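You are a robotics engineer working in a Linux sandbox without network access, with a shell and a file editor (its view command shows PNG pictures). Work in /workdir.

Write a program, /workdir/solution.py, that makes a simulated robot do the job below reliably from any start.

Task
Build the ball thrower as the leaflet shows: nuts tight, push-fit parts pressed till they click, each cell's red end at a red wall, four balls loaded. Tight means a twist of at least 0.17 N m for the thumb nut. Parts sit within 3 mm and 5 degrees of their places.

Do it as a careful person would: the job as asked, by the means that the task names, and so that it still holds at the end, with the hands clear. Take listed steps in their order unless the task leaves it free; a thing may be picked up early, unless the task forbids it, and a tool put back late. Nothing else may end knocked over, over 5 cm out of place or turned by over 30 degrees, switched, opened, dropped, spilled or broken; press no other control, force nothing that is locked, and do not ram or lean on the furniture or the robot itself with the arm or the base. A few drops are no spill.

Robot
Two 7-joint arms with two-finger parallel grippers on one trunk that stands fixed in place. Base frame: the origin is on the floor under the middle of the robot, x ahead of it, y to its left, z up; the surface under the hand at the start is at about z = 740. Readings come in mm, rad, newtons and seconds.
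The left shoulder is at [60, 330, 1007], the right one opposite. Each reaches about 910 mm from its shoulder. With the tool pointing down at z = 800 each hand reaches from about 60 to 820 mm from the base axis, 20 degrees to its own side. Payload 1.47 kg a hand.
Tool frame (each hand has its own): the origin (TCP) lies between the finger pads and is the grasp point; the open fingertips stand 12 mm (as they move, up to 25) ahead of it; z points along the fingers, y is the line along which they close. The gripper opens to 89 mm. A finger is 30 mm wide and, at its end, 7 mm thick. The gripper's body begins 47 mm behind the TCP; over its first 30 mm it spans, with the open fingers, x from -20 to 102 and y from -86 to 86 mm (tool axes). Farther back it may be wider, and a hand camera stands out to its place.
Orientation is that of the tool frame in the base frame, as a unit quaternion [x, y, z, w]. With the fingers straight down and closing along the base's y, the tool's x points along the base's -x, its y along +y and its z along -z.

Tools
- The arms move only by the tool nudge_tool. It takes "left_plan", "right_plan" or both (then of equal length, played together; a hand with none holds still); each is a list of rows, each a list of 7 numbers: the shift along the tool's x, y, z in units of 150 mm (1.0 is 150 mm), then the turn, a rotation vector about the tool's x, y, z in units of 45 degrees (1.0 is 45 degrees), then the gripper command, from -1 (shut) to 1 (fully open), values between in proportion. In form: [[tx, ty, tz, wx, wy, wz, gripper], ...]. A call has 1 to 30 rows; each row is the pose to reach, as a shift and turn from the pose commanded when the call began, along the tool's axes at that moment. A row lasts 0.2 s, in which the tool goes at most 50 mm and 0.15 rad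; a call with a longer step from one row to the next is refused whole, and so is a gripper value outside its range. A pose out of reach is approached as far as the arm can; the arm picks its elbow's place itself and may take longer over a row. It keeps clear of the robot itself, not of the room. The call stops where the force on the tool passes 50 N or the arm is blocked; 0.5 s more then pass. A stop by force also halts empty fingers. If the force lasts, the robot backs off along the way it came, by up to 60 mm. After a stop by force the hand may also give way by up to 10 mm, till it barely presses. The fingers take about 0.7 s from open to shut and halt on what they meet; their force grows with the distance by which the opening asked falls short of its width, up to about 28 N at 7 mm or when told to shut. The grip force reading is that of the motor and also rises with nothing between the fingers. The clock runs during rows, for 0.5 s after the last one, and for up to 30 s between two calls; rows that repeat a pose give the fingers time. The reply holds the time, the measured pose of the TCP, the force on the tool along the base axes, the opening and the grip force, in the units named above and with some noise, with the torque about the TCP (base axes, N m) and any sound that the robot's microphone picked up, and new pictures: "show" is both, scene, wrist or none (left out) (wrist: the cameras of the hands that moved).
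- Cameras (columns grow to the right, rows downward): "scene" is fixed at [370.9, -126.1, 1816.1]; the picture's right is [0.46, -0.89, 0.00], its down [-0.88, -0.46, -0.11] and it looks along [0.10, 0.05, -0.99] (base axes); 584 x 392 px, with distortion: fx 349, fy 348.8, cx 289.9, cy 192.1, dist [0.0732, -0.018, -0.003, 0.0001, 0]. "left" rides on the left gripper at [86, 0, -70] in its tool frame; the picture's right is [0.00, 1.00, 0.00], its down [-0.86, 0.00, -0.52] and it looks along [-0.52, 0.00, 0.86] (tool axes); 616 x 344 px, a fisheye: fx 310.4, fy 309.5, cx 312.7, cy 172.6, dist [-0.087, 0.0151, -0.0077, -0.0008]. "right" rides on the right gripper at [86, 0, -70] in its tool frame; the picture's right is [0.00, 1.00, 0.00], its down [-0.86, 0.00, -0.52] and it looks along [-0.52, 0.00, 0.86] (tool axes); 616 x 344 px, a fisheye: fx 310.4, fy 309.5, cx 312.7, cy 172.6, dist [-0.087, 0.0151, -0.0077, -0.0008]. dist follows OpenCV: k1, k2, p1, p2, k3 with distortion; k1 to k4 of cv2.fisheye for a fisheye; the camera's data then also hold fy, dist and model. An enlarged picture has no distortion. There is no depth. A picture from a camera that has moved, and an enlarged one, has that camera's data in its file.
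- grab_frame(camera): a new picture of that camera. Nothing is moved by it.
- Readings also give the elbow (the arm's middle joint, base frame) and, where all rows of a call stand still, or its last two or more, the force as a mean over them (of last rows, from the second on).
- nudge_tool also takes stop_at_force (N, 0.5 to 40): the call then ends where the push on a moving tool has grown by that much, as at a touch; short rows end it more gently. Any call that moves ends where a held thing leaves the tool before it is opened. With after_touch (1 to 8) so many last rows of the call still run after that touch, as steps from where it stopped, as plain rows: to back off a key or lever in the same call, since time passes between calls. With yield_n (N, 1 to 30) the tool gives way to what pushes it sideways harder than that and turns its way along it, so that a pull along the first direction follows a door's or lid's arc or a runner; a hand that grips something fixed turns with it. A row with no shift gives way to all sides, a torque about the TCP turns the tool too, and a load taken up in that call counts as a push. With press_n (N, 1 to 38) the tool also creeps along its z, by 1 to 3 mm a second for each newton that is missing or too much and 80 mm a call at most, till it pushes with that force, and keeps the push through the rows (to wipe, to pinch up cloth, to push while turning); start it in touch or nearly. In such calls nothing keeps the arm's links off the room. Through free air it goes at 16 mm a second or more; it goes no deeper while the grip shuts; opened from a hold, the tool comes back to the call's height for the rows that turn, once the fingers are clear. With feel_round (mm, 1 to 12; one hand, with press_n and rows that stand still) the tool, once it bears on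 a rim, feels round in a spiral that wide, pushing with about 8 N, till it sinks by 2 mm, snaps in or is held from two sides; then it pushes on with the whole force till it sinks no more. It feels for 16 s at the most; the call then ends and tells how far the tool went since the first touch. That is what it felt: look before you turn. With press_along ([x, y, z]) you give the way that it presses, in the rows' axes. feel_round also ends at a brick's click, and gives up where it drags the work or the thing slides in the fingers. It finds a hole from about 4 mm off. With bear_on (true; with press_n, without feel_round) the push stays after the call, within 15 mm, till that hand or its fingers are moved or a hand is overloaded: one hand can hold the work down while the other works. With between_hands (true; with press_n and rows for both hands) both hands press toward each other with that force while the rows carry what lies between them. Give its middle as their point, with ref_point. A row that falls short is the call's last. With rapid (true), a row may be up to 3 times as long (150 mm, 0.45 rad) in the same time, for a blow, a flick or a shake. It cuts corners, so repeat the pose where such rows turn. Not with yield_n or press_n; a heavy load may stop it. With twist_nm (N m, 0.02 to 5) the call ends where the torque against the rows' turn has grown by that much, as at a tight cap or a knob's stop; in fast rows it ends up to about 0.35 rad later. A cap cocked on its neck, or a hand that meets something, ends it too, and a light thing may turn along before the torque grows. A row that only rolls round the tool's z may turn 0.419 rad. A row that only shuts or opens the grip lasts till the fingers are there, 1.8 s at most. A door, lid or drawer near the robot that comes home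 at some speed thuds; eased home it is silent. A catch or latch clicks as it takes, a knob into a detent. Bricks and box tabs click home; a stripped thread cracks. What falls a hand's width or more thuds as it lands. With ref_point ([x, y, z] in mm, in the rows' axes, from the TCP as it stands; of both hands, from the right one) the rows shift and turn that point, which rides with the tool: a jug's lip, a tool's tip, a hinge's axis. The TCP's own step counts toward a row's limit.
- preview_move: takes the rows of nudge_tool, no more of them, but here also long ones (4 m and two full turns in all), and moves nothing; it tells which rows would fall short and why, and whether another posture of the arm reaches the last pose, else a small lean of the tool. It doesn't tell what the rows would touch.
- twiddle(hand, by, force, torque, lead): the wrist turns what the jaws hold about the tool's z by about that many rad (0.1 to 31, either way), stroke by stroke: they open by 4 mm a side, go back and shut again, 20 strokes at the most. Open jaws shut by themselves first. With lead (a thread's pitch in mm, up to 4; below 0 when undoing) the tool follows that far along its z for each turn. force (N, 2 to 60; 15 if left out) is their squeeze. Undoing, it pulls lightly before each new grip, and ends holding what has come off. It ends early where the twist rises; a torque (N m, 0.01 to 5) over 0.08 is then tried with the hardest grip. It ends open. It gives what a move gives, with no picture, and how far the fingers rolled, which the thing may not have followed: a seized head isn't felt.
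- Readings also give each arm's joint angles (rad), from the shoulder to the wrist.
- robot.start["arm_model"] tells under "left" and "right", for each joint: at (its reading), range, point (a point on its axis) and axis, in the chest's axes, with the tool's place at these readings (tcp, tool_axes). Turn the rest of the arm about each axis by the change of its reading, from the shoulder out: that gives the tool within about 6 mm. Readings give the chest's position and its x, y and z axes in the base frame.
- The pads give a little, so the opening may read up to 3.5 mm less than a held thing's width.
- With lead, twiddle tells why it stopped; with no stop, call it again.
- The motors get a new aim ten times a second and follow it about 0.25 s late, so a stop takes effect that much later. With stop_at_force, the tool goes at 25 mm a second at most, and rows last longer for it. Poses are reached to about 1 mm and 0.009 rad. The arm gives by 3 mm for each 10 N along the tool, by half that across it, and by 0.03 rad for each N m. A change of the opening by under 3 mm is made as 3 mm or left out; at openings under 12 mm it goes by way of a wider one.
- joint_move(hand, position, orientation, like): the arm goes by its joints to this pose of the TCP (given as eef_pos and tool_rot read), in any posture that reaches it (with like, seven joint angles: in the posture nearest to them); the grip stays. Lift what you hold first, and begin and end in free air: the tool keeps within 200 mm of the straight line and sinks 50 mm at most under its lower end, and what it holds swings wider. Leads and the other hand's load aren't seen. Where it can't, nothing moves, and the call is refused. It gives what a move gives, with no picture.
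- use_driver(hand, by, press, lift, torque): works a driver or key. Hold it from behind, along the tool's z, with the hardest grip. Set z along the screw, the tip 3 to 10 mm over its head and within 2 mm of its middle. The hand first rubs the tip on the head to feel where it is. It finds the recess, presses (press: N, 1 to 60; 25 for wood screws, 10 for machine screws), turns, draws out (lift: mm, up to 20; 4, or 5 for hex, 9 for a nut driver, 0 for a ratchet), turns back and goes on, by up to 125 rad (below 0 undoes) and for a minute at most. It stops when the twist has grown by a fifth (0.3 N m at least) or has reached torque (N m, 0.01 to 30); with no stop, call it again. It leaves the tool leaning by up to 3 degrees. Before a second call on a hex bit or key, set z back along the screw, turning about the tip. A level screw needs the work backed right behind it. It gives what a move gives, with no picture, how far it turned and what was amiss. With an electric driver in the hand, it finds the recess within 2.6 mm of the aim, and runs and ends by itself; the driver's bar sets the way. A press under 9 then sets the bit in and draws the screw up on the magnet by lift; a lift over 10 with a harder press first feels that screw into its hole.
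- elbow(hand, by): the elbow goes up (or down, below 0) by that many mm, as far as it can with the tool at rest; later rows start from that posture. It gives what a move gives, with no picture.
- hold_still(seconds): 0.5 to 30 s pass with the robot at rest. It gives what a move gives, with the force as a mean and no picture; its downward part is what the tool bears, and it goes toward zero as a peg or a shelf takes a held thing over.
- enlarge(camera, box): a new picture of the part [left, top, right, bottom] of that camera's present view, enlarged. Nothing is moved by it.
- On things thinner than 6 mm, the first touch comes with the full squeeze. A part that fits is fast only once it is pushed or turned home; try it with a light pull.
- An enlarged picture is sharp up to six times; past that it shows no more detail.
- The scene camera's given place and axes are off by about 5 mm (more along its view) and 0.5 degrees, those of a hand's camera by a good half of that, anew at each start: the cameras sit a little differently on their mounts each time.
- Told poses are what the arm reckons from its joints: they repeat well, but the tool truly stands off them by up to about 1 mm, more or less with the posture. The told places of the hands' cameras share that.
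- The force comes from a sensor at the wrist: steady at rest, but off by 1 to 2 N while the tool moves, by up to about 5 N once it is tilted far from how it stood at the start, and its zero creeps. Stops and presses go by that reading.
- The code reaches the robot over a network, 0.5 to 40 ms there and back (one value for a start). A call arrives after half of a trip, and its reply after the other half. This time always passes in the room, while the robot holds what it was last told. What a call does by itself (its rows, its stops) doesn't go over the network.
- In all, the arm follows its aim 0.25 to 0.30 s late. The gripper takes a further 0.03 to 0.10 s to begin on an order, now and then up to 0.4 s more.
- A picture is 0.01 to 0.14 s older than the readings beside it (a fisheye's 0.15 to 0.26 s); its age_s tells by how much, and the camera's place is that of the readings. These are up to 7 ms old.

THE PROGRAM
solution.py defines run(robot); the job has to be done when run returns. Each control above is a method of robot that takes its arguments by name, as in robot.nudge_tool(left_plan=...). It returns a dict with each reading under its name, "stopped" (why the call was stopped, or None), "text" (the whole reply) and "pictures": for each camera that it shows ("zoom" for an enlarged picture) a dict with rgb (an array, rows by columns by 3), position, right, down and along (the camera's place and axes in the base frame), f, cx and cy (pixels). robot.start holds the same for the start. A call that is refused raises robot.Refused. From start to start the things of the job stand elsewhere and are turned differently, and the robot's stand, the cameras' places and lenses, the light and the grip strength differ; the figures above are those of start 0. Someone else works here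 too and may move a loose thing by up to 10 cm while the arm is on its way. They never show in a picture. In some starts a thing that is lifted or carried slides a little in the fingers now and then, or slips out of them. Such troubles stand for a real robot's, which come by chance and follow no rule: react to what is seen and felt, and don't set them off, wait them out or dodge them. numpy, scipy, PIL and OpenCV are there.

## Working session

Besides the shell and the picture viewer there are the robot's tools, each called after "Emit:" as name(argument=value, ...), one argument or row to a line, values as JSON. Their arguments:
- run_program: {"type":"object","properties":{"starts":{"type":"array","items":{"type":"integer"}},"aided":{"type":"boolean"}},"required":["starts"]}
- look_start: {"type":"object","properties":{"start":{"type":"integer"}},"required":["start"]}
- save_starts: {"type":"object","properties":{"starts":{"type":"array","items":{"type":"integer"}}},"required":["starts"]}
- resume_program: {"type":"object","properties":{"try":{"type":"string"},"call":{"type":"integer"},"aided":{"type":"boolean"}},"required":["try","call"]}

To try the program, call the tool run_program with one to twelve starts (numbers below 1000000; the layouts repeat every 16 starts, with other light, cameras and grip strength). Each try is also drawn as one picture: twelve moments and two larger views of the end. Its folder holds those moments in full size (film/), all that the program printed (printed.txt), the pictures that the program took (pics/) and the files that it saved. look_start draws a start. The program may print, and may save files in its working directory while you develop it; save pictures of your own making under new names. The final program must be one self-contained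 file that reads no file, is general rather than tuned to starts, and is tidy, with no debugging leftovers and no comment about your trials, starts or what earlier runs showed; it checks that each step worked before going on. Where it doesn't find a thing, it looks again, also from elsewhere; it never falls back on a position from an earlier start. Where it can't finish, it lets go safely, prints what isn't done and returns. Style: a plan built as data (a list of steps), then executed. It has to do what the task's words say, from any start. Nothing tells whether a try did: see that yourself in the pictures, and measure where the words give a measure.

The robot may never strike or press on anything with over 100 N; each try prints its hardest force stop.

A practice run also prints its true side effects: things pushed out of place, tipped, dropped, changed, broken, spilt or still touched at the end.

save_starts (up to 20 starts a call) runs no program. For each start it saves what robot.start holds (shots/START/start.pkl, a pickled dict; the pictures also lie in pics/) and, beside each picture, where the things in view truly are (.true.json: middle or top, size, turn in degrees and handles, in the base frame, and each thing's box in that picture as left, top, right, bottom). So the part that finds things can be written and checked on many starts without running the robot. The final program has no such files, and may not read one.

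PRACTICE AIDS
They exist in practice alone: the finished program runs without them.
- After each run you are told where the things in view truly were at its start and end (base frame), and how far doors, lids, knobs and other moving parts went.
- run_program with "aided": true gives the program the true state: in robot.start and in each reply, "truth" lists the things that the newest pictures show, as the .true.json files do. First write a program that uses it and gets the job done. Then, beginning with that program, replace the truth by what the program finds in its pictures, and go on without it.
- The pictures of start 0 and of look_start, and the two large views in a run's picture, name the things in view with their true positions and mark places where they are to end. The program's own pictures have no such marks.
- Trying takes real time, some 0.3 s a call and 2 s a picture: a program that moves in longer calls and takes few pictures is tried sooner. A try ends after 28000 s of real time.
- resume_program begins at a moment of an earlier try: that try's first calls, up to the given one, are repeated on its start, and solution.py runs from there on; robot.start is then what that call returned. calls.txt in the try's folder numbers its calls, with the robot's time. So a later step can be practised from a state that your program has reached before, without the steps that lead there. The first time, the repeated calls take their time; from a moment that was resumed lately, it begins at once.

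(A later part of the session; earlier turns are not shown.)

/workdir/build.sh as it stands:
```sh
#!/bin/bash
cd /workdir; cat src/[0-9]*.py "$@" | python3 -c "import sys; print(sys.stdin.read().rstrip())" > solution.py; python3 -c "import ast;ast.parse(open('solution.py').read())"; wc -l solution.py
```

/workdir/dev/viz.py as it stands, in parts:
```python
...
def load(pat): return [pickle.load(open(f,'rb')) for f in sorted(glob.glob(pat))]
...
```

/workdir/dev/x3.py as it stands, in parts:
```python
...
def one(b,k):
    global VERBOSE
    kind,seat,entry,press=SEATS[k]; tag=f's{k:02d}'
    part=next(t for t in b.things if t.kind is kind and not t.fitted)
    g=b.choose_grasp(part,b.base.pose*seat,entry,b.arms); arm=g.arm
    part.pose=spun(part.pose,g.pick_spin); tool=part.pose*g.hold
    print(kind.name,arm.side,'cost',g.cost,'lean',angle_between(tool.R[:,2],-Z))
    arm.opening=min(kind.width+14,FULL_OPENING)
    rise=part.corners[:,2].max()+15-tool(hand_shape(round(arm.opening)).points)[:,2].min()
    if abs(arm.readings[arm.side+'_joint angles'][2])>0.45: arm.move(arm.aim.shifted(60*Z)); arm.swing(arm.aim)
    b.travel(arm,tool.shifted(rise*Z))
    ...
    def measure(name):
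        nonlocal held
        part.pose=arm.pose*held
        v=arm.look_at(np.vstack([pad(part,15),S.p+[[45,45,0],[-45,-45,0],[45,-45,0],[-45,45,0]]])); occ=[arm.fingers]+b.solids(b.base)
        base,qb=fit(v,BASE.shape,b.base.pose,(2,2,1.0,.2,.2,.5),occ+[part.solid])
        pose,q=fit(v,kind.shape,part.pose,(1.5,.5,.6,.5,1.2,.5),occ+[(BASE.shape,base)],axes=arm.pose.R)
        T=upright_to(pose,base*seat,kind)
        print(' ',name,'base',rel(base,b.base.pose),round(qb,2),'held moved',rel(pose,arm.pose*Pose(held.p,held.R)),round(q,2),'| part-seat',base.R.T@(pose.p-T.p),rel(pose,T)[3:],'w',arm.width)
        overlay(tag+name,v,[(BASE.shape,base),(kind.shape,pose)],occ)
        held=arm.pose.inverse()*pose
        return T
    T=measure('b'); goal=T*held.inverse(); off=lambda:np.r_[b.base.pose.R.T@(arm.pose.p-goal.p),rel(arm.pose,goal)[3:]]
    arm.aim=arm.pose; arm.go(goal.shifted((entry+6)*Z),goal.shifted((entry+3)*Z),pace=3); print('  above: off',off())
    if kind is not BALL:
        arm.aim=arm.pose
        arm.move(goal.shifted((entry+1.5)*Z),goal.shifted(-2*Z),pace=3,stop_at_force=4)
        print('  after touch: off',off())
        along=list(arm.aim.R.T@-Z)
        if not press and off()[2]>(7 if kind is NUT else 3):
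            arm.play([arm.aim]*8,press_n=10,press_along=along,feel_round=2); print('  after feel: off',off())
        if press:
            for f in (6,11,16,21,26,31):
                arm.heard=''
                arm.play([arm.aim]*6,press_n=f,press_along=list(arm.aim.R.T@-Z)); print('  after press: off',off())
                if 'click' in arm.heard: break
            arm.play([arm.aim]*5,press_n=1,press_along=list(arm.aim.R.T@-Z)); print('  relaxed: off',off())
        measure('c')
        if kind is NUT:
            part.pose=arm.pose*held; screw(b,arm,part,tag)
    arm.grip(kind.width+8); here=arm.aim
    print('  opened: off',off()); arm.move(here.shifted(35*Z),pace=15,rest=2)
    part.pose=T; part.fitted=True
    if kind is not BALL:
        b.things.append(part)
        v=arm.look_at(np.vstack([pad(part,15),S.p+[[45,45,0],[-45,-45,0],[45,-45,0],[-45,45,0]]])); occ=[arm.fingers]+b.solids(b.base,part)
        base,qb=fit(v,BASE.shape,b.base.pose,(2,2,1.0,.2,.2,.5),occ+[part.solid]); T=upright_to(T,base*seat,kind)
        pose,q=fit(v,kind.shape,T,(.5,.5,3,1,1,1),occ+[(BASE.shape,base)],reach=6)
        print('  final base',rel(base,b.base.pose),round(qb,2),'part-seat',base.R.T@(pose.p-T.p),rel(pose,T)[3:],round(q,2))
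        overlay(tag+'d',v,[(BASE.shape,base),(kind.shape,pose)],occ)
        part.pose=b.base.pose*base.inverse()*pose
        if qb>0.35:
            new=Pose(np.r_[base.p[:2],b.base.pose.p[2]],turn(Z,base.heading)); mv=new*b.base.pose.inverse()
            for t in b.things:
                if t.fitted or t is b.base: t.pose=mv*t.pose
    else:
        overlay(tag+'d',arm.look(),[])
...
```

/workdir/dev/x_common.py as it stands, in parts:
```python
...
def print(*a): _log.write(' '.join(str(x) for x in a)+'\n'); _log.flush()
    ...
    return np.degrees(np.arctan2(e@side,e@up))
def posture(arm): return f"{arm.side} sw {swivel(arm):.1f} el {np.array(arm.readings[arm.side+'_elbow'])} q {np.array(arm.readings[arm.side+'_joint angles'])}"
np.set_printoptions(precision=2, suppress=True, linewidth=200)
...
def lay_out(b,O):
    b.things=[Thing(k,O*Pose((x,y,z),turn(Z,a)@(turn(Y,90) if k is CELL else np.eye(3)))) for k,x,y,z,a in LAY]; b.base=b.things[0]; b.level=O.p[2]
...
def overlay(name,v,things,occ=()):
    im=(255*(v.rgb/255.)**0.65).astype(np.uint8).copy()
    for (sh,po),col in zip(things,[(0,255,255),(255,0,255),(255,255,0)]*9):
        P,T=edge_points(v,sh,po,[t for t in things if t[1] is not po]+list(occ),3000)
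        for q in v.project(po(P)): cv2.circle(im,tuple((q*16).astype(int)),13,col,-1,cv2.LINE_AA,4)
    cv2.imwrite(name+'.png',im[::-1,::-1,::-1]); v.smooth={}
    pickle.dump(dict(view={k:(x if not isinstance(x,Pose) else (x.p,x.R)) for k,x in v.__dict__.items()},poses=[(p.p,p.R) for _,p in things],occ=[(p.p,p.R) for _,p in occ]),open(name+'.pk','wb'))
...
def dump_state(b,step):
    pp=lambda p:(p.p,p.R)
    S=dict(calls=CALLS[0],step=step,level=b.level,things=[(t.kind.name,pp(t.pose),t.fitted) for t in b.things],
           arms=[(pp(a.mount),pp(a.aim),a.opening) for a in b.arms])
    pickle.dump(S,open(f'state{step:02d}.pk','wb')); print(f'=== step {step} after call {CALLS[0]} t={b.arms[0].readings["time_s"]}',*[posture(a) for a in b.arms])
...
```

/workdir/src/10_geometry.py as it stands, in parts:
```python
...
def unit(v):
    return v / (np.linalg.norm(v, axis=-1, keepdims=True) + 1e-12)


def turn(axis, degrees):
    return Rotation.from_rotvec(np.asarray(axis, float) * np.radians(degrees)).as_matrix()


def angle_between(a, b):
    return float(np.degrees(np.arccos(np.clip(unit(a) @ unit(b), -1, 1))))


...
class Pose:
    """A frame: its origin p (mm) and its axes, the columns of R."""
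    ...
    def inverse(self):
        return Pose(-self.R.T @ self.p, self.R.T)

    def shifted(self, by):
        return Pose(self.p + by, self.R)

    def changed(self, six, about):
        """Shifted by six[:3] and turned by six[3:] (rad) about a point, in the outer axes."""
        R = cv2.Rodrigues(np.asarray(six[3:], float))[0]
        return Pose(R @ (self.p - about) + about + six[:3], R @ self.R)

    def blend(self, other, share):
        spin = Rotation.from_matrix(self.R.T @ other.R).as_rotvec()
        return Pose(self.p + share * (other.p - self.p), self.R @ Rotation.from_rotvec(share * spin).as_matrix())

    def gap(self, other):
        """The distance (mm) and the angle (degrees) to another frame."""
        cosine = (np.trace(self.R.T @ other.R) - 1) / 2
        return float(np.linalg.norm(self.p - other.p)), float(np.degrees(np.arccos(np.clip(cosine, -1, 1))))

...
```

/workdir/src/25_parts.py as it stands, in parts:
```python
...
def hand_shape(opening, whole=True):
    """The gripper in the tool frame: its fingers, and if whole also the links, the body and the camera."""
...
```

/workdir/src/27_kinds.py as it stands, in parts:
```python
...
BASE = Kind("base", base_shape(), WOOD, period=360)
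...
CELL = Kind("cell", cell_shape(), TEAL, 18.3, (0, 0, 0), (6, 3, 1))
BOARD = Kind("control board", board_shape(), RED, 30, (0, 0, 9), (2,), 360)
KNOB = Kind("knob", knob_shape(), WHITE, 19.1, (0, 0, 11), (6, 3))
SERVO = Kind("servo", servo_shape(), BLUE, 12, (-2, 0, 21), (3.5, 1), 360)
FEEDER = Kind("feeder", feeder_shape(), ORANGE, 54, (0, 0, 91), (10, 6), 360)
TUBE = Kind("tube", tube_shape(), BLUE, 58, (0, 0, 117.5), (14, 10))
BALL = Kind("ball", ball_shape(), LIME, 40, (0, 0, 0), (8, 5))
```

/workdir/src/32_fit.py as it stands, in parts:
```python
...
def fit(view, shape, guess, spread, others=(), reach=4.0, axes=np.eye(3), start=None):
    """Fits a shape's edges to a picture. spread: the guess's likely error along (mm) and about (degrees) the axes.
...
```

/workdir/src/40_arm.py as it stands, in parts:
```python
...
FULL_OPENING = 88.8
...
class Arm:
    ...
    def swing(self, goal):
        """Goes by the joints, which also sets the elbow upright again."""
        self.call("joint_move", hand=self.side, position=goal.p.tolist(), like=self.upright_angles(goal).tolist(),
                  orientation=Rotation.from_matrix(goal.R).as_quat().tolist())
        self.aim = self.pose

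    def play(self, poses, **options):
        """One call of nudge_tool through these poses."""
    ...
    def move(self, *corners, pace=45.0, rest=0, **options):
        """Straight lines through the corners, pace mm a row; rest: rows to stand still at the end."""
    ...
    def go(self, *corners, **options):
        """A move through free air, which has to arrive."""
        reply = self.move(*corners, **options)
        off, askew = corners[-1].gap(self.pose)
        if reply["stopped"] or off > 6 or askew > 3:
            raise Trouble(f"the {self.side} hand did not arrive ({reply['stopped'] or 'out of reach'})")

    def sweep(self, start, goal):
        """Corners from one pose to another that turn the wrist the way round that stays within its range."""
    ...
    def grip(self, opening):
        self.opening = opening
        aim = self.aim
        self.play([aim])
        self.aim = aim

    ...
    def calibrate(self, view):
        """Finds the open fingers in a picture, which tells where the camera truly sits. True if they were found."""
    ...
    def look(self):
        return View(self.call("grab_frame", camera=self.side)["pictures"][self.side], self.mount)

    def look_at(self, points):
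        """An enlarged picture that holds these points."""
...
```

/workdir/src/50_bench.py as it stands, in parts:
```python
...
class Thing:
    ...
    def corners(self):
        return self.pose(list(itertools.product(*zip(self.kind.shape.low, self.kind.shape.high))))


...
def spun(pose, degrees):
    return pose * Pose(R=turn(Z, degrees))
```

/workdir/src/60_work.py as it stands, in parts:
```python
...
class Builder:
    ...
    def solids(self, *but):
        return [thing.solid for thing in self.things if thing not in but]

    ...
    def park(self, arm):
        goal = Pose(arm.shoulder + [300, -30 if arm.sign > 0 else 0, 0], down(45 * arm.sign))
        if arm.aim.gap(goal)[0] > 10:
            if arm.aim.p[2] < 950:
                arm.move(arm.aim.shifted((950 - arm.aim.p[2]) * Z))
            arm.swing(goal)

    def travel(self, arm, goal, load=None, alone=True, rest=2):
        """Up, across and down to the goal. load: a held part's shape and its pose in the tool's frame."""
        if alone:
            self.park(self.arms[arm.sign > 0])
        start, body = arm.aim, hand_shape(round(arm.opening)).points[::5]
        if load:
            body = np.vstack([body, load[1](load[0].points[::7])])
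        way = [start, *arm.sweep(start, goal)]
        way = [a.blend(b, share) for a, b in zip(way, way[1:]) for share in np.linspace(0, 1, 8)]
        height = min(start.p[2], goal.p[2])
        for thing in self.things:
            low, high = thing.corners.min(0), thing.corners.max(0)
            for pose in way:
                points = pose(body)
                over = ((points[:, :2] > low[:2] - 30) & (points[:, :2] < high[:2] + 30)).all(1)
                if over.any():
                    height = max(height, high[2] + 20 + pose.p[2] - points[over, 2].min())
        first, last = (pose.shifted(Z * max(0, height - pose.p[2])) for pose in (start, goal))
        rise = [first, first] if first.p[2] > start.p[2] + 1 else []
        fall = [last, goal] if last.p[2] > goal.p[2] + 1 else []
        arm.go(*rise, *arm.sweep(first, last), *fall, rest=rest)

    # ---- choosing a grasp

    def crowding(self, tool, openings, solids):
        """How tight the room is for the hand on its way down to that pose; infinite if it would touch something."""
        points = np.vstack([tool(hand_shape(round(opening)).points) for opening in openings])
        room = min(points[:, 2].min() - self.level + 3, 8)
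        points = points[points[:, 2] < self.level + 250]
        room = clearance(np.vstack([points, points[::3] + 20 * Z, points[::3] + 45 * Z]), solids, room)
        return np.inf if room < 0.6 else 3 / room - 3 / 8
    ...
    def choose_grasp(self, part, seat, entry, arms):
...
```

View /tmp/o.png

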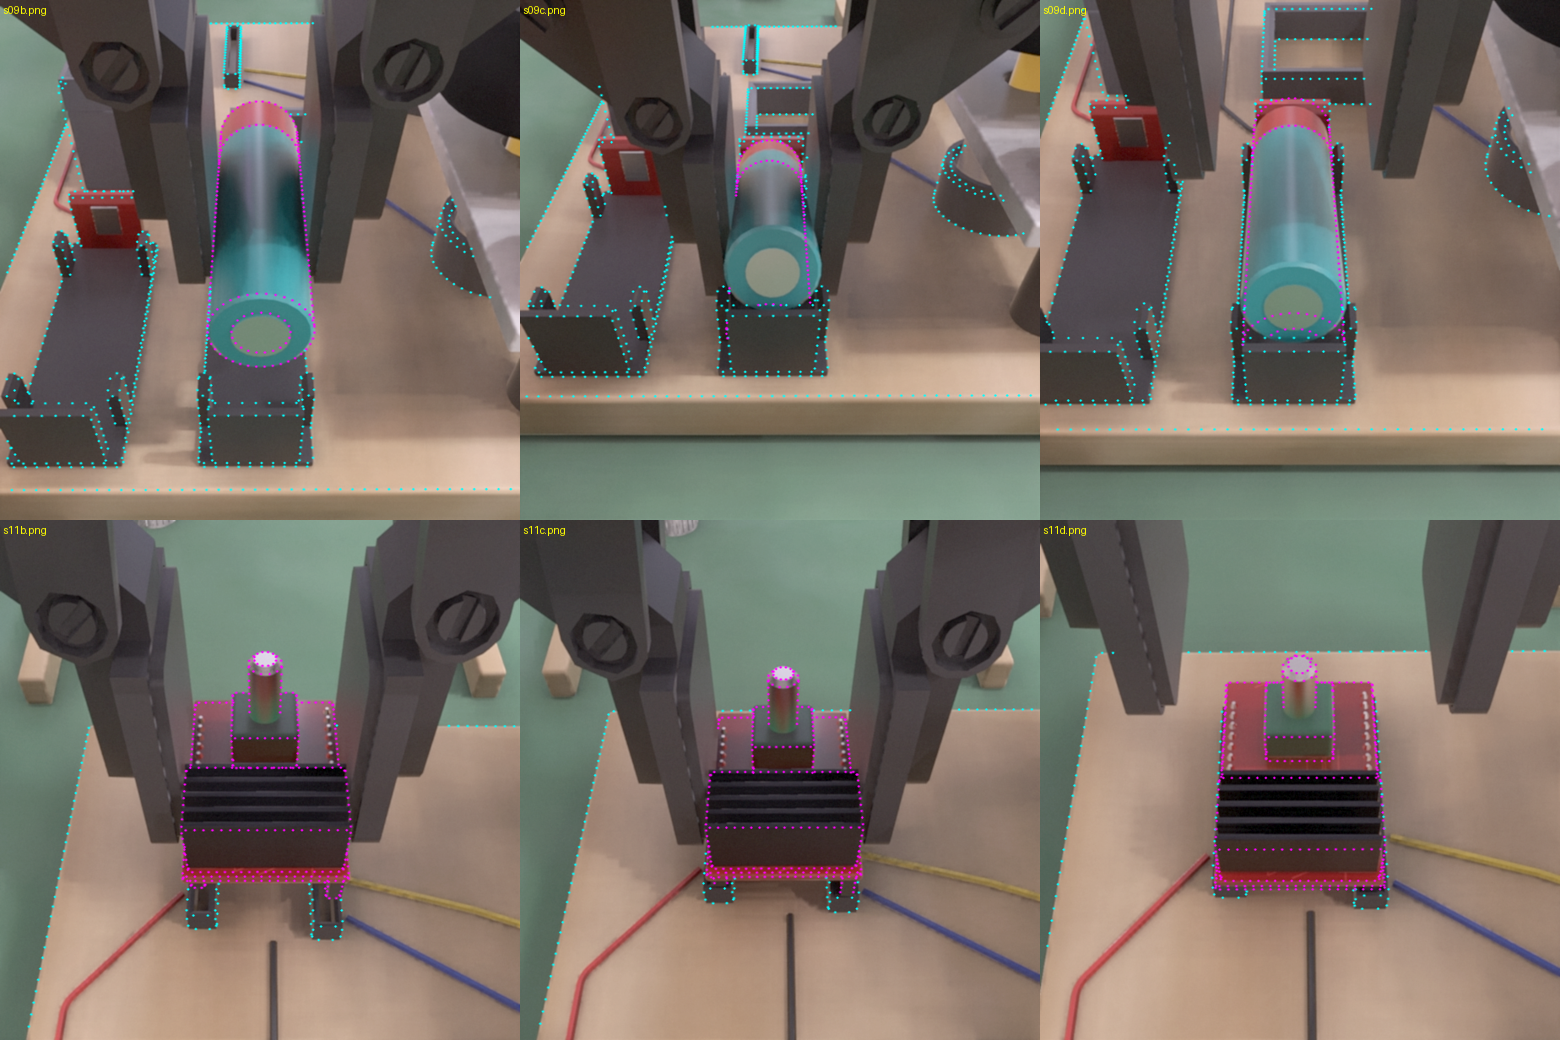

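```bash
cd /workdir && python3 - <<'E'
s=open('src/60_work.py').read()
a=s.index('    def travel('); b=s.index('    # ---- choosing a grasp')
s=s[:a]+'''    def route(self, arm, goal, load=None):
        """Corners of a way up, over everything and down to the goal. load: a held shape and its pose in the tool's frame."""
        start, body = arm.aim, hand_shape(round(arm.opening)).points[::5]
        if load:
            body = np.vstack([body, load[1](load[0].points[::7])])
        way = [start, *arm.sweep(start, goal)]
        count = int(max(start.gap(goal)[0] / 25, 4 * len(way)) / (len(way) - 1)) + 1
        way = [start] + [a.blend(b, (k + 1) / count) for a, b in zip(way, way[1:]) for k in range(count)]
        heights = np.array([pose.p[2] for pose in way])
        for thing in self.things:
            low, high = thing.corners.min(0), thing.corners.max(0)
            for k, pose in enumerate(way):
                points = pose(body)
                over = ((points[:, :2] > low[:2] - 25) & (points[:, :2] < high[:2] + 25)).all(1)
                if over.any():
                    heights[k] = max(heights[k], high[2] + 18 + pose.p[2] - points[over, 2].min())
        for a, b in itertools.combinations(range(len(way)), 2):
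            heights[a:b + 1] = np.maximum(heights[a:b + 1], np.linspace(heights[a], heights[b], b - a + 1))
        way = [pose.shifted((height - pose.p[2]) * Z) for pose, height in zip(way, heights)]
        rise = way[:1] * 2 if heights[0] > start.p[2] + 1 else []
        fall = [way[-1], goal] if heights[-1] > goal.p[2] + 1 else []
        return rise + way[1:] + fall

    def travel(self, arm, goal, load=None, rest=2):
        self.park(self.arms[arm.sign > 0])
        arm.go(*self.route(arm, goal, load), rest=rest)

'''+s[b:]
open('src/60_work.py','w').write(s)
E
cat > dev/x5.py <<'E'
import os
P=lambda x,y,z,R=np.eye(3):Pose((x,y,z),R)
SEATS=[(CELL,P(-78,16,29,turn(Y,90)),17,25),(CELL,P(-78,56,29,turn(Y,90)),17,25),(BOARD,P(78,38,18),6,25),(KNOB,P(88,38,36.5),12,20),(SERVO,P(0,61.5,43),9,20),(FEEDER,P(0,6,18),9,25),(TUBE,P(0,6,107.4),10,20)]+[(BALL,P(0,6,236),0,0)]*2
def pad(t,m): 
    c=t.corners; return c+m*unit(c-c.mean(0))
def upright_to(pose,seat,kind):
    if kind.period: return min((spun(seat,a) for a in range(0,360,kind.period)),key=lambda s:s.gap(pose)[1])
    rel=seat.R.T@pose.R
    return spun(seat,np.degrees(np.arctan2(rel[1,0]-rel[0,1],rel[0,0]+rel[1,1])))
def one(b,k,V):
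    global VERBOSE
    kind,seat,entry,press=SEATS[k]; tag=f's{k:02d}'
    part=next(t for t in b.things if t.kind is kind and not t.fitted)
    g=b.choose_grasp(part,b.base.pose*seat,entry,b.arms); arm=g.arm
    part.pose=spun(part.pose,g.pick_spin); tool=part.pose*g.hold
    print(kind.name,arm.side,'cost',g.cost,'lean',angle_between(tool.R[:,2],-Z))
    arm.opening=min(kind.width+14,FULL_OPENING)
    rise=part.corners[:,2].max()+15-tool(hand_shape(round(arm.opening)).points)[:,2].min()
    if abs(arm.readings[arm.side+'_joint angles'][2])>0.45: arm.move(arm.aim.shifted(60*Z)); arm.swing(arm.aim)
    b.travel(arm,tool.shifted(rise*Z))
    v=arm.look_at(pad(part,12)); occ=[arm.fingers]+b.solids(part)
    pose,q=fit(v,kind.shape,part.pose,(3,3,0.5,0.2,0.2,2),occ); print(' lying',rel(pose,part.pose),round(q,2)); part.pose=pose
    overlay(tag+'a',v,[part.solid],occ)
    if q<0.3: print('MISSING'); b.things.remove(part); return
    tool=part.pose*g.hold; arm.aim=arm.pose
    arm.move(tool,pace=5,stop_at_force=6)
    arm.grip(0); held=arm.pose.inverse()*part.pose; held.p[1]=0 
    print(' width',arm.width,'F',arm.force,'held',held.p,'t',arm.readings['time_s'])
    S=spun(b.base.pose*seat,g.place_spin); b.things.remove(part)
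    try: b.travel(arm,S.shifted((entry+9)*Z)*held.inverse(),load=(kind.shape,held)); 
    except Trouble as e:
        print('TROUBLE',e); overlay(tag+'x',arm.look(),[]); return
    def measure(name):
        nonlocal held
        part.pose=arm.pose*held
        v=arm.look_at(np.vstack([pad(part,15),S.p+[[45,45,0],[-45,-45,0],[45,-45,0],[-45,45,0]]])); occ=[arm.fingers]+b.solids(b.base)
        base,qb=fit(v,BASE.shape,b.base.pose,(2,2,1.0,.2,.2,.5),occ+[part.solid])
        pose,q=fit(v,kind.shape,part.pose,(1.5,.5,1,.5,2,.5),occ+[(BASE.shape,base)],axes=arm.pose.R)
        T=upright_to(pose,base*seat,kind)
        print(' ',name,'base',rel(base,b.base.pose),round(qb,2),'held moved',rel(arm.pose*Pose((arm.pose.inverse()*pose).p),arm.pose*Pose(held.p))[:3],round(q,2),'| part-seat',base.R.T@(pose.p-T.p),rel(pose,T)[3:],'w',arm.width)
        overlay(tag+name,v,[(BASE.shape,base),(kind.shape,pose)],occ)
        held=arm.pose.inverse()*pose
        return T
    T=measure('b'); goal=T*held.inverse(); off=lambda:np.r_[b.base.pose.R.T@(arm.pose.p-goal.p),rel(arm.pose,goal)[3:]]
    out=unit((goal.p-arm.shoulder)*[1,1,0]); err=out*0.7*(1 if V>=3 else 0); aimed=goal.shifted(err)
    if kind is CELL:
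        sgn=-1 if k==0 else 1; ax=T.R[:,2]*sgn; corner=T.p+ax*32-5*Z; about=np.cross(Z,ax)
        tilt=lambda p,up,back:p.changed(np.r_[up*Z-back*ax,about*np.radians(9)],corner)
        arm.aim=arm.pose; arm.go(tilt(goal,entry+3,3),pace=3); arm.aim=arm.pose
        arm.move(tilt(goal,entry-5,3),pace=3,stop_at_force=3); print('  tilted in: off',rel(arm.pose,tilt(goal,entry-5,0)))
        arm.aim=arm.pose; VERBOSE=True
        arm.move(tilt(goal,entry-5,-4),pace=0.5,stop_at_force=2); slid=(arm.pose.p-tilt(goal,entry-5,0).p)@ax; print('  slid to',slid,'sgn',sgn); VERBOSE=False
        overlay(tag+'t',arm.look_at(pad(part,15)),[])
        aimed=goal.shifted((slid-0.4)*ax); arm.aim=arm.pose
        arm.move(aimed.shifted((entry-5)*Z),pace=1,stop_at_force=4); print('  levelled: off',off())
        arm.aim=arm.pose; arm.move(aimed.shifted(-2*Z),pace=2,stop_at_force=4)
    else:
        arm.aim=arm.pose; arm.go(aimed.shifted((entry+6)*Z),aimed.shifted((entry+3)*Z),pace=3); print('  above: off',off())
        if kind is not BALL:
            arm.aim=arm.pose
            arm.move(aimed.shifted((entry+1.5)*Z),aimed.shifted(-3*Z),pace=2,stop_at_force=4)
    if kind is not BALL:
        print('  after touch: off',off())
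        along=lambda:list(arm.aim.R.T@-Z); arm.heard=''
        if V%3==0:
            for f in (7,12,15,18,21,24):
                arm.play([arm.aim]*7,press_n=f,press_along=along(),yield_n=1.5); print('  after press: off',off())
                if 'snap' in arm.heard: break
        if V%3==1:
            for f in (22,22):
                arm.play([arm.aim]*8,press_n=f,press_along=along(),feel_round=2); print('  after feel: off',off())
                if 'snap' in arm.heard: break
        if V%3==2:
            VERBOSE=True
            for f in (5,8,8,11,13,15,17,19,21,23,24,24,24):
                F=arm.force; more=f-F[2]; d=0.12*F*[1,1,0]-(0.28*Z+0.07*out)*more
                arm.play([arm.aim.shifted(d)]); print('  after step: off',off())
                if 'snap' in arm.heard: break
            VERBOSE=False
        snapped='snap' in arm.heard
        arm.play([arm.aim]*5,press_n=1,press_along=along()); print('  relaxed: off',off(),'SNAPPED' if snapped else 'NO SNAP')
        measure('c')
    arm.grip(kind.width+8); here=arm.aim
    arm.move(here.shifted(35*Z),pace=15,rest=2)
    part.pose=T; part.fitted=True
    if kind is not BALL:
        b.things.append(part)
        v=arm.look_at(np.vstack([pad(part,15),S.p+[[45,45,0],[-45,-45,0],[45,-45,0],[-45,45,0]]])); occ=[arm.fingers]+b.solids(b.base,part)
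        base,qb=fit(v,BASE.shape,b.base.pose,(2,2,1.0,.2,.2,.5),occ+[part.solid]); T=upright_to(T,base*seat,kind)
        pose,q=fit(v,kind.shape,T,(.5,.5,3,1,1,1),occ+[(BASE.shape,base)],reach=6)
        print('  final base',rel(base,b.base.pose),round(qb,2),'part-seat',base.R.T@(pose.p-T.p),rel(pose,T)[3:],round(q,2))
        overlay(tag+'d',v,[(BASE.shape,base),(kind.shape,pose)],occ)
        part.pose=b.base.pose*base.inverse()*pose
        if qb>0.35:
            new=Pose(np.r_[base.p[:2],b.base.pose.p[2]],turn(Z,base.heading)); mv=new*b.base.pose.inverse()
            for t in b.things:
                if t.fitted or t is b.base: t.pose=mv*t.pose
    else:
        overlay(tag+'d',arm.look(),[])
def run(robot):
    b=Builder(robot); lay_out(b,Pose((513.66,-47.26,748),turn(Z,-88.33))); first=0
    V=int(abs(b.arms[0].lens.focal[0])*10+b.arms[0].lens.centre[0]*10)%6
    print('cwd',os.getcwd(),'V',V)
    for a in b.arms: print(a.calibrate(a.lens),a.mount.p)
    for a in b.arms: b.park(a)
    for k in range(first,len(SEATS)):
        dump_state(b,k); t=time.time(); one(b,k,V); print('  real',round(time.time()-t))
    for a in b.arms: b.park(a)
E
./build.sh dev/x_common.py dev/x5.py
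```

```text
1002 solution.py
```

Emit:
save_starts(
  starts=[16,32,48,64,80,96,112,128,144,160],
)

```text
shots/16: start.pkl, pics/000_scene.true.json, pics/000_right.true.json, pics/000_left.true.json
shots/32: start.pkl, pics/000_scene.true.json, pics/000_right.true.json, pics/000_left.true.json
shots/48: start.pkl, pics/000_scene.true.json, pics/000_right.true.json, pics/000_left.true.json
shots/64: start.pkl, pics/000_scene.true.json, pics/000_right.true.json, pics/000_left.true.json
shots/80: start.pkl, pics/000_scene.true.json, pics/000_right.true.json, pics/000_left.true.json
shots/96: start.pkl, pics/000_scene.true.json, pics/000_right.true.json, pics/000_left.true.json
shots/112: start.pkl, pics/000_scene.true.json, pics/000_right.true.json, pics/000_left.true.json
shots/128: start.pkl, pics/000_scene.true.json, pics/000_right.true.json, pics/000_left.true.json
shots/144: start.pkl, pics/000_scene.true.json, pics/000_right.true.json, pics/000_left.true.json
shots/160: start.pkl, pics/000_scene.true.json, pics/000_right.true.json, pics/000_left.true.json
```

```bash
cd /workdir && python3 - <<'E'
import pickle,json
for s in [0,16,32,48,64,80,96,112,128,144,160]:
    st=pickle.load(open(f'shots/{s}/start.pkl','rb')); p=st['pictures']['left']
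    t=json.load(open(f'shots/{s}/pics/000_scene.true.json'))
    t=t if isinstance(t,list) else t.get('things',t)
    print(s,int(abs(p['f'])*10+p['cx']*10)%6,[ (x['name'],x.get('middle')) for x in t if 'base' in x['name']], st['left_eef_pos'])
E
```

```text
0 3 [('thrower base', None)] [365.1, 141.1, 1083.6]
16 3 [('thrower base', None)] [464.5, 174.0, 1066.9]
32 3 [('thrower base', None)] [372.9, 118.9, 1071.9]
48 3 [('thrower base', None)] [364.8, 141.5, 1086.8]
64 3 [('thrower base', None)] [418.1, 198.9, 1075.0]
80 3 [('thrower base', None)] [445.9, 122.8, 1051.3]
96 3 [('thrower base', None)] [443.6, 132.4, 998.5]
112 3 [('thrower base', None)] [375.3, 111.3, 1076.2]
128 3 [('thrower base', None)] [430.6, 170.2, 1041.5]
144 3 [('thrower base', None)] [426.7, 178.7, 1002.2]
160 3 [('thrower base', None)] [424.4, 184.6, 1023.8]
```

```bash
cd /workdir && sed -i 's/^    V=int(abs.*/    V=int(np.argmin(np.linalg.norm(np.array([[372.9,118.9,1071.9],[364.8,141.5,1086.8],[418.1,198.9,1075.0],[445.9,122.8,1051.3],[443.6,132.4,998.5],[375.3,111.3,1076.2]])-b.arms[0].pose.p,axis=1)))/' dev/x5.py && ./build.sh dev/x_common.py dev/x5.py && python3 - <<'E'
import json
for s in (0,32,48): print(json.dumps([x for x in json.load(open(f'/workdir/shots/{s}/pics/000_scene.true.json')) if 'base' in x['name']]))
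E
```

```text
1002 solution.py
Traceback (most recent call last):
  File "<stdin>", line 2, in <module>
TypeError: string indices must be integers, not 'str'
```

Emit:
run_program(
  starts=[32,48,64,80,96,112],
)

```text
start 32: the program ran to its end; ended at 246 s after 154 calls; force stops 0; side effects: none; picture: runs/019_start32/film.png
truly, at the start (base frame, mm): thrower base middle [514.0, -47.0, 781.0], turned -88.0 degrees; clamp plate middle [554.0, -216.0, 760.0], turned 2.0 degrees; motor middle [514.0, 123.0, 781.0], turned -88.0 degrees; spacer middle [449.0, 121.0, 764.0], turned -88.0 degrees; motor middle [512.0, 183.0, 781.0], turned -88.0 degrees; spacer middle [447.0, 176.0, 764.0], turned -88.0 degrees; practice ball middle [589.0, 276.0, 768.0], turned -88.0 degrees; practice ball middle [591.0, 206.0, 768.0], turned -88.0 degrees; practice ball middle [659.0, 278.0, 768.0], turned -88.0 degrees; practice ball middle [661.0, 208.0, 768.0], turned -88.0 degrees; thumb nut middle [450.0, 242.0, 755.0], turned -88.0 degrees; flywheel middle [676.0, -287.0, 759.0], turned -88.0 degrees; lithium cell middle [469.0, -378.0, 757.0], turned -88.0 degrees; thumb nut middle [449.0, 302.0, 755.0], turned -88.0 degrees; flywheel middle [679.0, -377.0, 759.0], turned -88.0 degrees; lithium cell middle [524.0, -377.0, 757.0], turned -88.0 degrees
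truly, at the end (base frame, mm): thrower base middle [510.0, -47.0, 781.0], turned -89.0 degrees; clamp plate middle [554.0, -216.0, 760.0], turned 2.0 degrees; motor middle [514.0, 123.0, 781.0], turned -88.0 degrees; spacer middle [449.0, 121.0, 764.0], turned -88.0 degrees; motor middle [512.0, 183.0, 781.0], turned -88.0 degrees; spacer middle [447.0, 176.0, 764.0], turned -88.0 degrees; practice ball middle [589.0, 276.0, 768.0], turned -88.0 degrees; practice ball middle [520.0, -50.0, 825.0], turned -111.0 degrees; practice ball middle [659.0, 278.0, 768.0], turned -88.0 degrees; practice ball middle [515.0, -47.0, 864.0], turned -112.0 degrees; thumb nut middle [450.0, 242.0, 755.0], turned -88.0 degrees; flywheel middle [676.0, -287.0, 759.0], turned -88.0 degrees; lithium cell middle [565.0, 31.0, 778.0], turned -89.0 degrees; thumb nut middle [449.0, 302.0, 755.0], turned -88.0 degrees; flywheel middle [679.0, -377.0, 759.0], turned -88.0 degrees; lithium cell middle [525.0, 31.0, 778.0], turned -89.0 degrees

start 48: the program ran to its end; ended at 288 s after 135 calls; force stops 0; side effects: none; picture: runs/019_start48/film.png
truly, at the start (base frame, mm): thrower base middle [514.0, -47.0, 781.0], turned -88.0 degrees; clamp plate middle [554.0, -216.0, 760.0], turned 2.0 degrees; motor middle [514.0, 123.0, 781.0], turned -88.0 degrees; spacer middle [449.0, 121.0, 764.0], turned -88.0 degrees; motor middle [512.0, 183.0, 781.0], turned -88.0 degrees; spacer middle [447.0, 176.0, 764.0], turned -88.0 degrees; practice ball middle [589.0, 276.0, 768.0], turned -88.0 degrees; practice ball middle [591.0, 206.0, 768.0], turned -88.0 degrees; practice ball middle [659.0, 278.0, 768.0], turned -88.0 degrees; practice ball middle [661.0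, 208.0, 768.0], turned -88.0 degrees; thumb nut middle [450.0, 242.0, 755.0], turned -88.0 degrees; flywheel middle [676.0, -287.0, 759.0], turned -88.0 degrees; lithium cell middle [469.0, -378.0, 757.0], turned -88.0 degrees; thumb nut middle [449.0, 302.0, 755.0], turned -88.0 degrees; flywheel middle [679.0, -377.0, 759.0], turned -88.0 degrees; lithium cell middle [524.0, -377.0, 757.0], turned -88.0 degrees
truly, at the end (base frame, mm): thrower base middle [513.0, -47.0, 781.0], turned -89.0 degrees; clamp plate middle [554.0, -216.0, 760.0], turned 2.0 degrees; motor middle [514.0, 123.0, 781.0], turned -88.0 degrees; spacer middle [449.0, 121.0, 764.0], turned -88.0 degrees; motor middle [512.0, 183.0, 781.0], turned -88.0 degrees; spacer middle [447.0, 176.0, 764.0], turned -88.0 degrees; practice ball middle [589.0, 276.0, 768.0], turned -88.0 degrees; practice ball middle [521.0, -48.0, 827.0], turned -113.0 degrees; practice ball middle [659.0, 278.0, 768.0], turned -88.0 degrees; practice ball middle [517.0, -46.0, 867.0], turned -61.0 degrees; thumb nut middle [450.0, 242.0, 755.0], turned -88.0 degrees; flywheel middle [676.0, -287.0, 759.0], turned -88.0 degrees; lithium cell middle [567.0, 32.0, 777.0], turned -89.0 degrees; thumb nut middle [449.0, 302.0, 755.0], turned -88.0 degrees; flywheel middle [679.0, -377.0, 759.0], turned -88.0 degrees; lithium cell middle [527.0, 31.0, 777.0], turned -89.0 degrees

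start 64: the program ran to its end; ended at 251 s after 193 calls; force stops 0; side effects: none; picture: runs/019_start64/film.png
truly, at the start (base frame, mm): thrower base middle [514.0, -47.0, 781.0], turned -88.0 degrees; clamp plate middle [554.0, -216.0, 760.0], turned 2.0 degrees; motor middle [514.0, 123.0, 781.0], turned -88.0 degrees; spacer middle [449.0, 121.0, 764.0], turned -88.0 degrees; motor middle [512.0, 183.0, 781.0], turned -88.0 degrees; spacer middle [447.0, 176.0, 764.0], turned -88.0 degrees; practice ball middle [589.0, 276.0, 768.0], turned -88.0 degrees; practice ball middle [591.0, 206.0, 768.0], turned -88.0 degrees; practice ball middle [659.0, 278.0, 768.0], turned -88.0 degrees; practice ball middle [661.0, 208.0, 768.0], turned -88.0 degrees; thumb nut middle [450.0, 242.0, 755.0], turned -88.0 degrees; flywheel middle [676.0, -287.0, 759.0], turned -88.0 degrees; lithium cell middle [469.0, -378.0, 757.0], turned -88.0 degrees; thumb nut middle [449.0, 302.0, 755.0], turned -88.0 degrees; flywheel middle [679.0, -377.0, 759.0], turned -88.0 degrees; lithium cell middle [524.0, -377.0, 757.0], turned -88.0 degrees
truly, at the end (base frame, mm): thrower base middle [503.0, -48.0, 781.0], turned -90.0 degrees; clamp plate middle [554.0, -216.0, 760.0], turned 2.0 degrees; motor middle [514.0, 123.0, 781.0], turned -88.0 degrees; spacer middle [449.0, 121.0, 764.0], turned -88.0 degrees; motor middle [512.0, 183.0, 781.0], turned -88.0 degrees; spacer middle [447.0, 176.0, 764.0], turned -88.0 degrees; practice ball middle [589.0, 276.0, 768.0], turned -88.0 degrees; practice ball middle [512.0, -46.0, 826.0], turned -55.0 degrees; practice ball middle [659.0, 278.0, 768.0], turned -88.0 degrees; practice ball middle [508.0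, -48.0, 865.0], turned -9.0 degrees; thumb nut middle [450.0, 242.0, 755.0], turned -88.0 degrees; flywheel middle [676.0, -287.0, 759.0], turned -88.0 degrees; lithium cell middle [559.0, 31.0, 778.0], turned -90.0 degrees; thumb nut middle [449.0, 301.0, 755.0], turned -88.0 degrees; flywheel middle [679.0, -377.0, 759.0], turned -88.0 degrees; lithium cell middle [519.0, 31.0, 778.0], turned -90.0 degrees

start 80: the program ran to its end; ended at 253 s after 154 calls; force stops 0; side effects: none; picture: runs/019_start80/film.png
truly, at the start (base frame, mm): thrower base middle [514.0, -47.0, 781.0], turned -88.0 degrees; clamp plate middle [554.0, -216.0, 760.0], turned 2.0 degrees; motor middle [514.0, 123.0, 781.0], turned -88.0 degrees; spacer middle [449.0, 121.0, 764.0], turned -88.0 degrees; motor middle [512.0, 183.0, 781.0], turned -88.0 degrees; spacer middle [447.0, 176.0, 764.0], turned -88.0 degrees; practice ball middle [589.0, 276.0, 768.0], turned -88.0 degrees; practice ball middle [591.0, 206.0, 768.0], turned -88.0 degrees; practice ball middle [659.0, 278.0, 768.0], turned -88.0 degrees; practice ball middle [661.0, 208.0, 768.0], turned -88.0 degrees; thumb nut middle [450.0, 242.0, 755.0], turned -88.0 degrees; flywheel middle [676.0, -287.0, 759.0], turned -88.0 degrees; lithium cell middle [469.0, -378.0, 757.0], turned -88.0 degrees; thumb nut middle [449.0, 302.0, 755.0], turned -88.0 degrees; flywheel middle [679.0, -377.0, 759.0], turned -88.0 degrees; lithium cell middle [524.0, -377.0, 757.0], turned -88.0 degrees
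truly, at the end (base frame, mm): thrower base middle [506.0, -49.0, 781.0], turned -90.0 degrees; clamp plate middle [554.0, -216.0, 760.0], turned 2.0 degrees; motor middle [514.0, 123.0, 781.0], turned -88.0 degrees; spacer middle [449.0, 121.0, 764.0], turned -88.0 degrees; motor middle [512.0, 183.0, 781.0], turned -88.0 degrees; spacer middle [447.0, 176.0, 764.0], turned -88.0 degrees; practice ball middle [589.0, 276.0, 768.0], turned -88.0 degrees; practice ball middle [512.0, -51.0, 826.0], turned -120.0 degrees; practice ball middle [659.0, 278.0, 768.0], turned -88.0 degrees; practice ball middle [512.0, -48.0, 865.0], turned -117.0 degrees; thumb nut middle [450.0, 242.0, 755.0], turned -88.0 degrees; flywheel middle [676.0, -287.0, 759.0], turned -88.0 degrees; lithium cell middle [563.0, 28.0, 778.0], turned -90.0 degrees; thumb nut middle [449.0, 302.0, 755.0], turned -88.0 degrees; flywheel middle [679.0, -377.0, 759.0], turned -88.0 degrees; lithium cell middle [523.0, 29.0, 778.0], turned -90.0 degrees

start 96: the program ran to its end; ended at 288 s after 135 calls; force stops 0; side effects: none; picture: runs/019_start96/film.png
truly, at the start (base frame, mm): thrower base middle [514.0, -47.0, 781.0], turned -88.0 degrees; clamp plate middle [554.0, -216.0, 760.0], turned 2.0 degrees; motor middle [514.0, 123.0, 781.0], turned -88.0 degrees; spacer middle [449.0, 121.0, 764.0], turned -88.0 degrees; motor middle [512.0, 183.0, 781.0], turned -88.0 degrees; spacer middle [447.0, 176.0, 764.0], turned -88.0 degrees; practice ball middle [589.0, 276.0, 768.0], turned -88.0 degrees; practice ball middle [591.0, 206.0, 768.0], turned -88.0 degrees; practice ball middle [659.0, 278.0, 768.0], turned -88.0 degrees; practice ball middle [661.0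, 208.0, 768.0], turned -88.0 degrees; thumb nut middle [450.0, 242.0, 755.0], turned -88.0 degrees; flywheel middle [676.0, -287.0, 759.0], turned -88.0 degrees; lithium cell middle [469.0, -378.0, 757.0], turned -88.0 degrees; thumb nut middle [449.0, 302.0, 755.0], turned -88.0 degrees; flywheel middle [679.0, -377.0, 759.0], turned -88.0 degrees; lithium cell middle [524.0, -377.0, 757.0], turned -88.0 degrees
truly, at the end (base frame, mm): thrower base middle [513.0, -48.0, 781.0], turned -89.0 degrees; clamp plate middle [554.0, -216.0, 760.0], turned 2.0 degrees; motor middle [514.0, 123.0, 781.0], turned -88.0 degrees; spacer middle [449.0, 121.0, 764.0], turned -88.0 degrees; motor middle [512.0, 183.0, 781.0], turned -88.0 degrees; spacer middle [447.0, 176.0, 764.0], turned -88.0 degrees; practice ball middle [589.0, 276.0, 768.0], turned -88.0 degrees; practice ball middle [522.0, -50.0, 826.0], turned -117.0 degrees; practice ball middle [659.0, 278.0, 768.0], turned -88.0 degrees; practice ball middle [518.0, -46.0, 865.0], turned -148.0 degrees; thumb nut middle [450.0, 242.0, 755.0], turned -88.0 degrees; flywheel middle [676.0, -287.0, 759.0], turned -88.0 degrees; lithium cell middle [568.0, 32.0, 777.0], turned -89.0 degrees; thumb nut middle [449.0, 302.0, 755.0], turned -88.0 degrees; flywheel middle [679.0, -377.0, 759.0], turned -88.0 degrees; lithium cell middle [528.0, 31.0, 777.0], turned -89.0 degrees

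start 112: the program ran to its end; ended at 232 s after 178 calls; force stops 1, the hardest at 50 N; side effects: none; picture: runs/019_start112/film.png
truly, at the start (base frame, mm): thrower base middle [514.0, -47.0, 781.0], turned -88.0 degrees; clamp plate middle [554.0, -216.0, 760.0], turned 2.0 degrees; motor middle [514.0, 123.0, 781.0], turned -88.0 degrees; spacer middle [449.0, 121.0, 764.0], turned -88.0 degrees; motor middle [512.0, 183.0, 781.0], turned -88.0 degrees; spacer middle [447.0, 176.0, 764.0], turned -88.0 degrees; practice ball middle [589.0, 276.0, 768.0], turned -88.0 degrees; practice ball middle [591.0, 206.0, 768.0], turned -88.0 degrees; practice ball middle [659.0, 278.0, 768.0], turned -88.0 degrees; practice ball middle [661.0, 208.0, 768.0], turned -88.0 degrees; thumb nut middle [450.0, 242.0, 755.0], turned -88.0 degrees; flywheel middle [676.0, -287.0, 759.0], turned -88.0 degrees; lithium cell middle [469.0, -378.0, 757.0], turned -88.0 degrees; thumb nut middle [449.0, 302.0, 755.0], turned -88.0 degrees; flywheel middle [679.0, -377.0, 759.0], turned -88.0 degrees; lithium cell middle [524.0, -377.0, 757.0], turned -88.0 degrees
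truly, at the end (base frame, mm): thrower base middle [508.0, -48.0, 781.0], turned -89.0 degrees; clamp plate middle [554.0, -216.0, 760.0], turned 2.0 degrees; motor middle [514.0, 123.0, 781.0], turned -88.0 degrees; spacer middle [449.0, 121.0, 764.0], turned -88.0 degrees; motor middle [512.0, 183.0, 781.0], turned -88.0 degrees; spacer middle [447.0, 176.0, 764.0], turned -88.0 degrees; practice ball middle [589.0, 276.0, 768.0], turned -88.0 degrees; practice ball middle [513.0, -50.0, 825.0], turned -117.0 degrees; practice ball middle [659.0, 278.0, 768.0], turned -88.0 degrees; practice ball middle [513.0, -47.0, 864.0], turned 113.0 degrees; thumb nut middle [450.0, 242.0, 755.0], turned -88.0 degrees; flywheel middle [676.0, -287.0, 759.0], turned -88.0 degrees; lithium cell middle [467.0, -356.0, 757.0], turned -87.0 degrees; thumb nut middle [449.0, 302.0, 755.0], turned -88.0 degrees; flywheel middle [679.0, -377.0, 759.0], turned -88.0 degrees; lithium cell middle [522.0, 30.0, 778.0], turned -90.0 degrees
```

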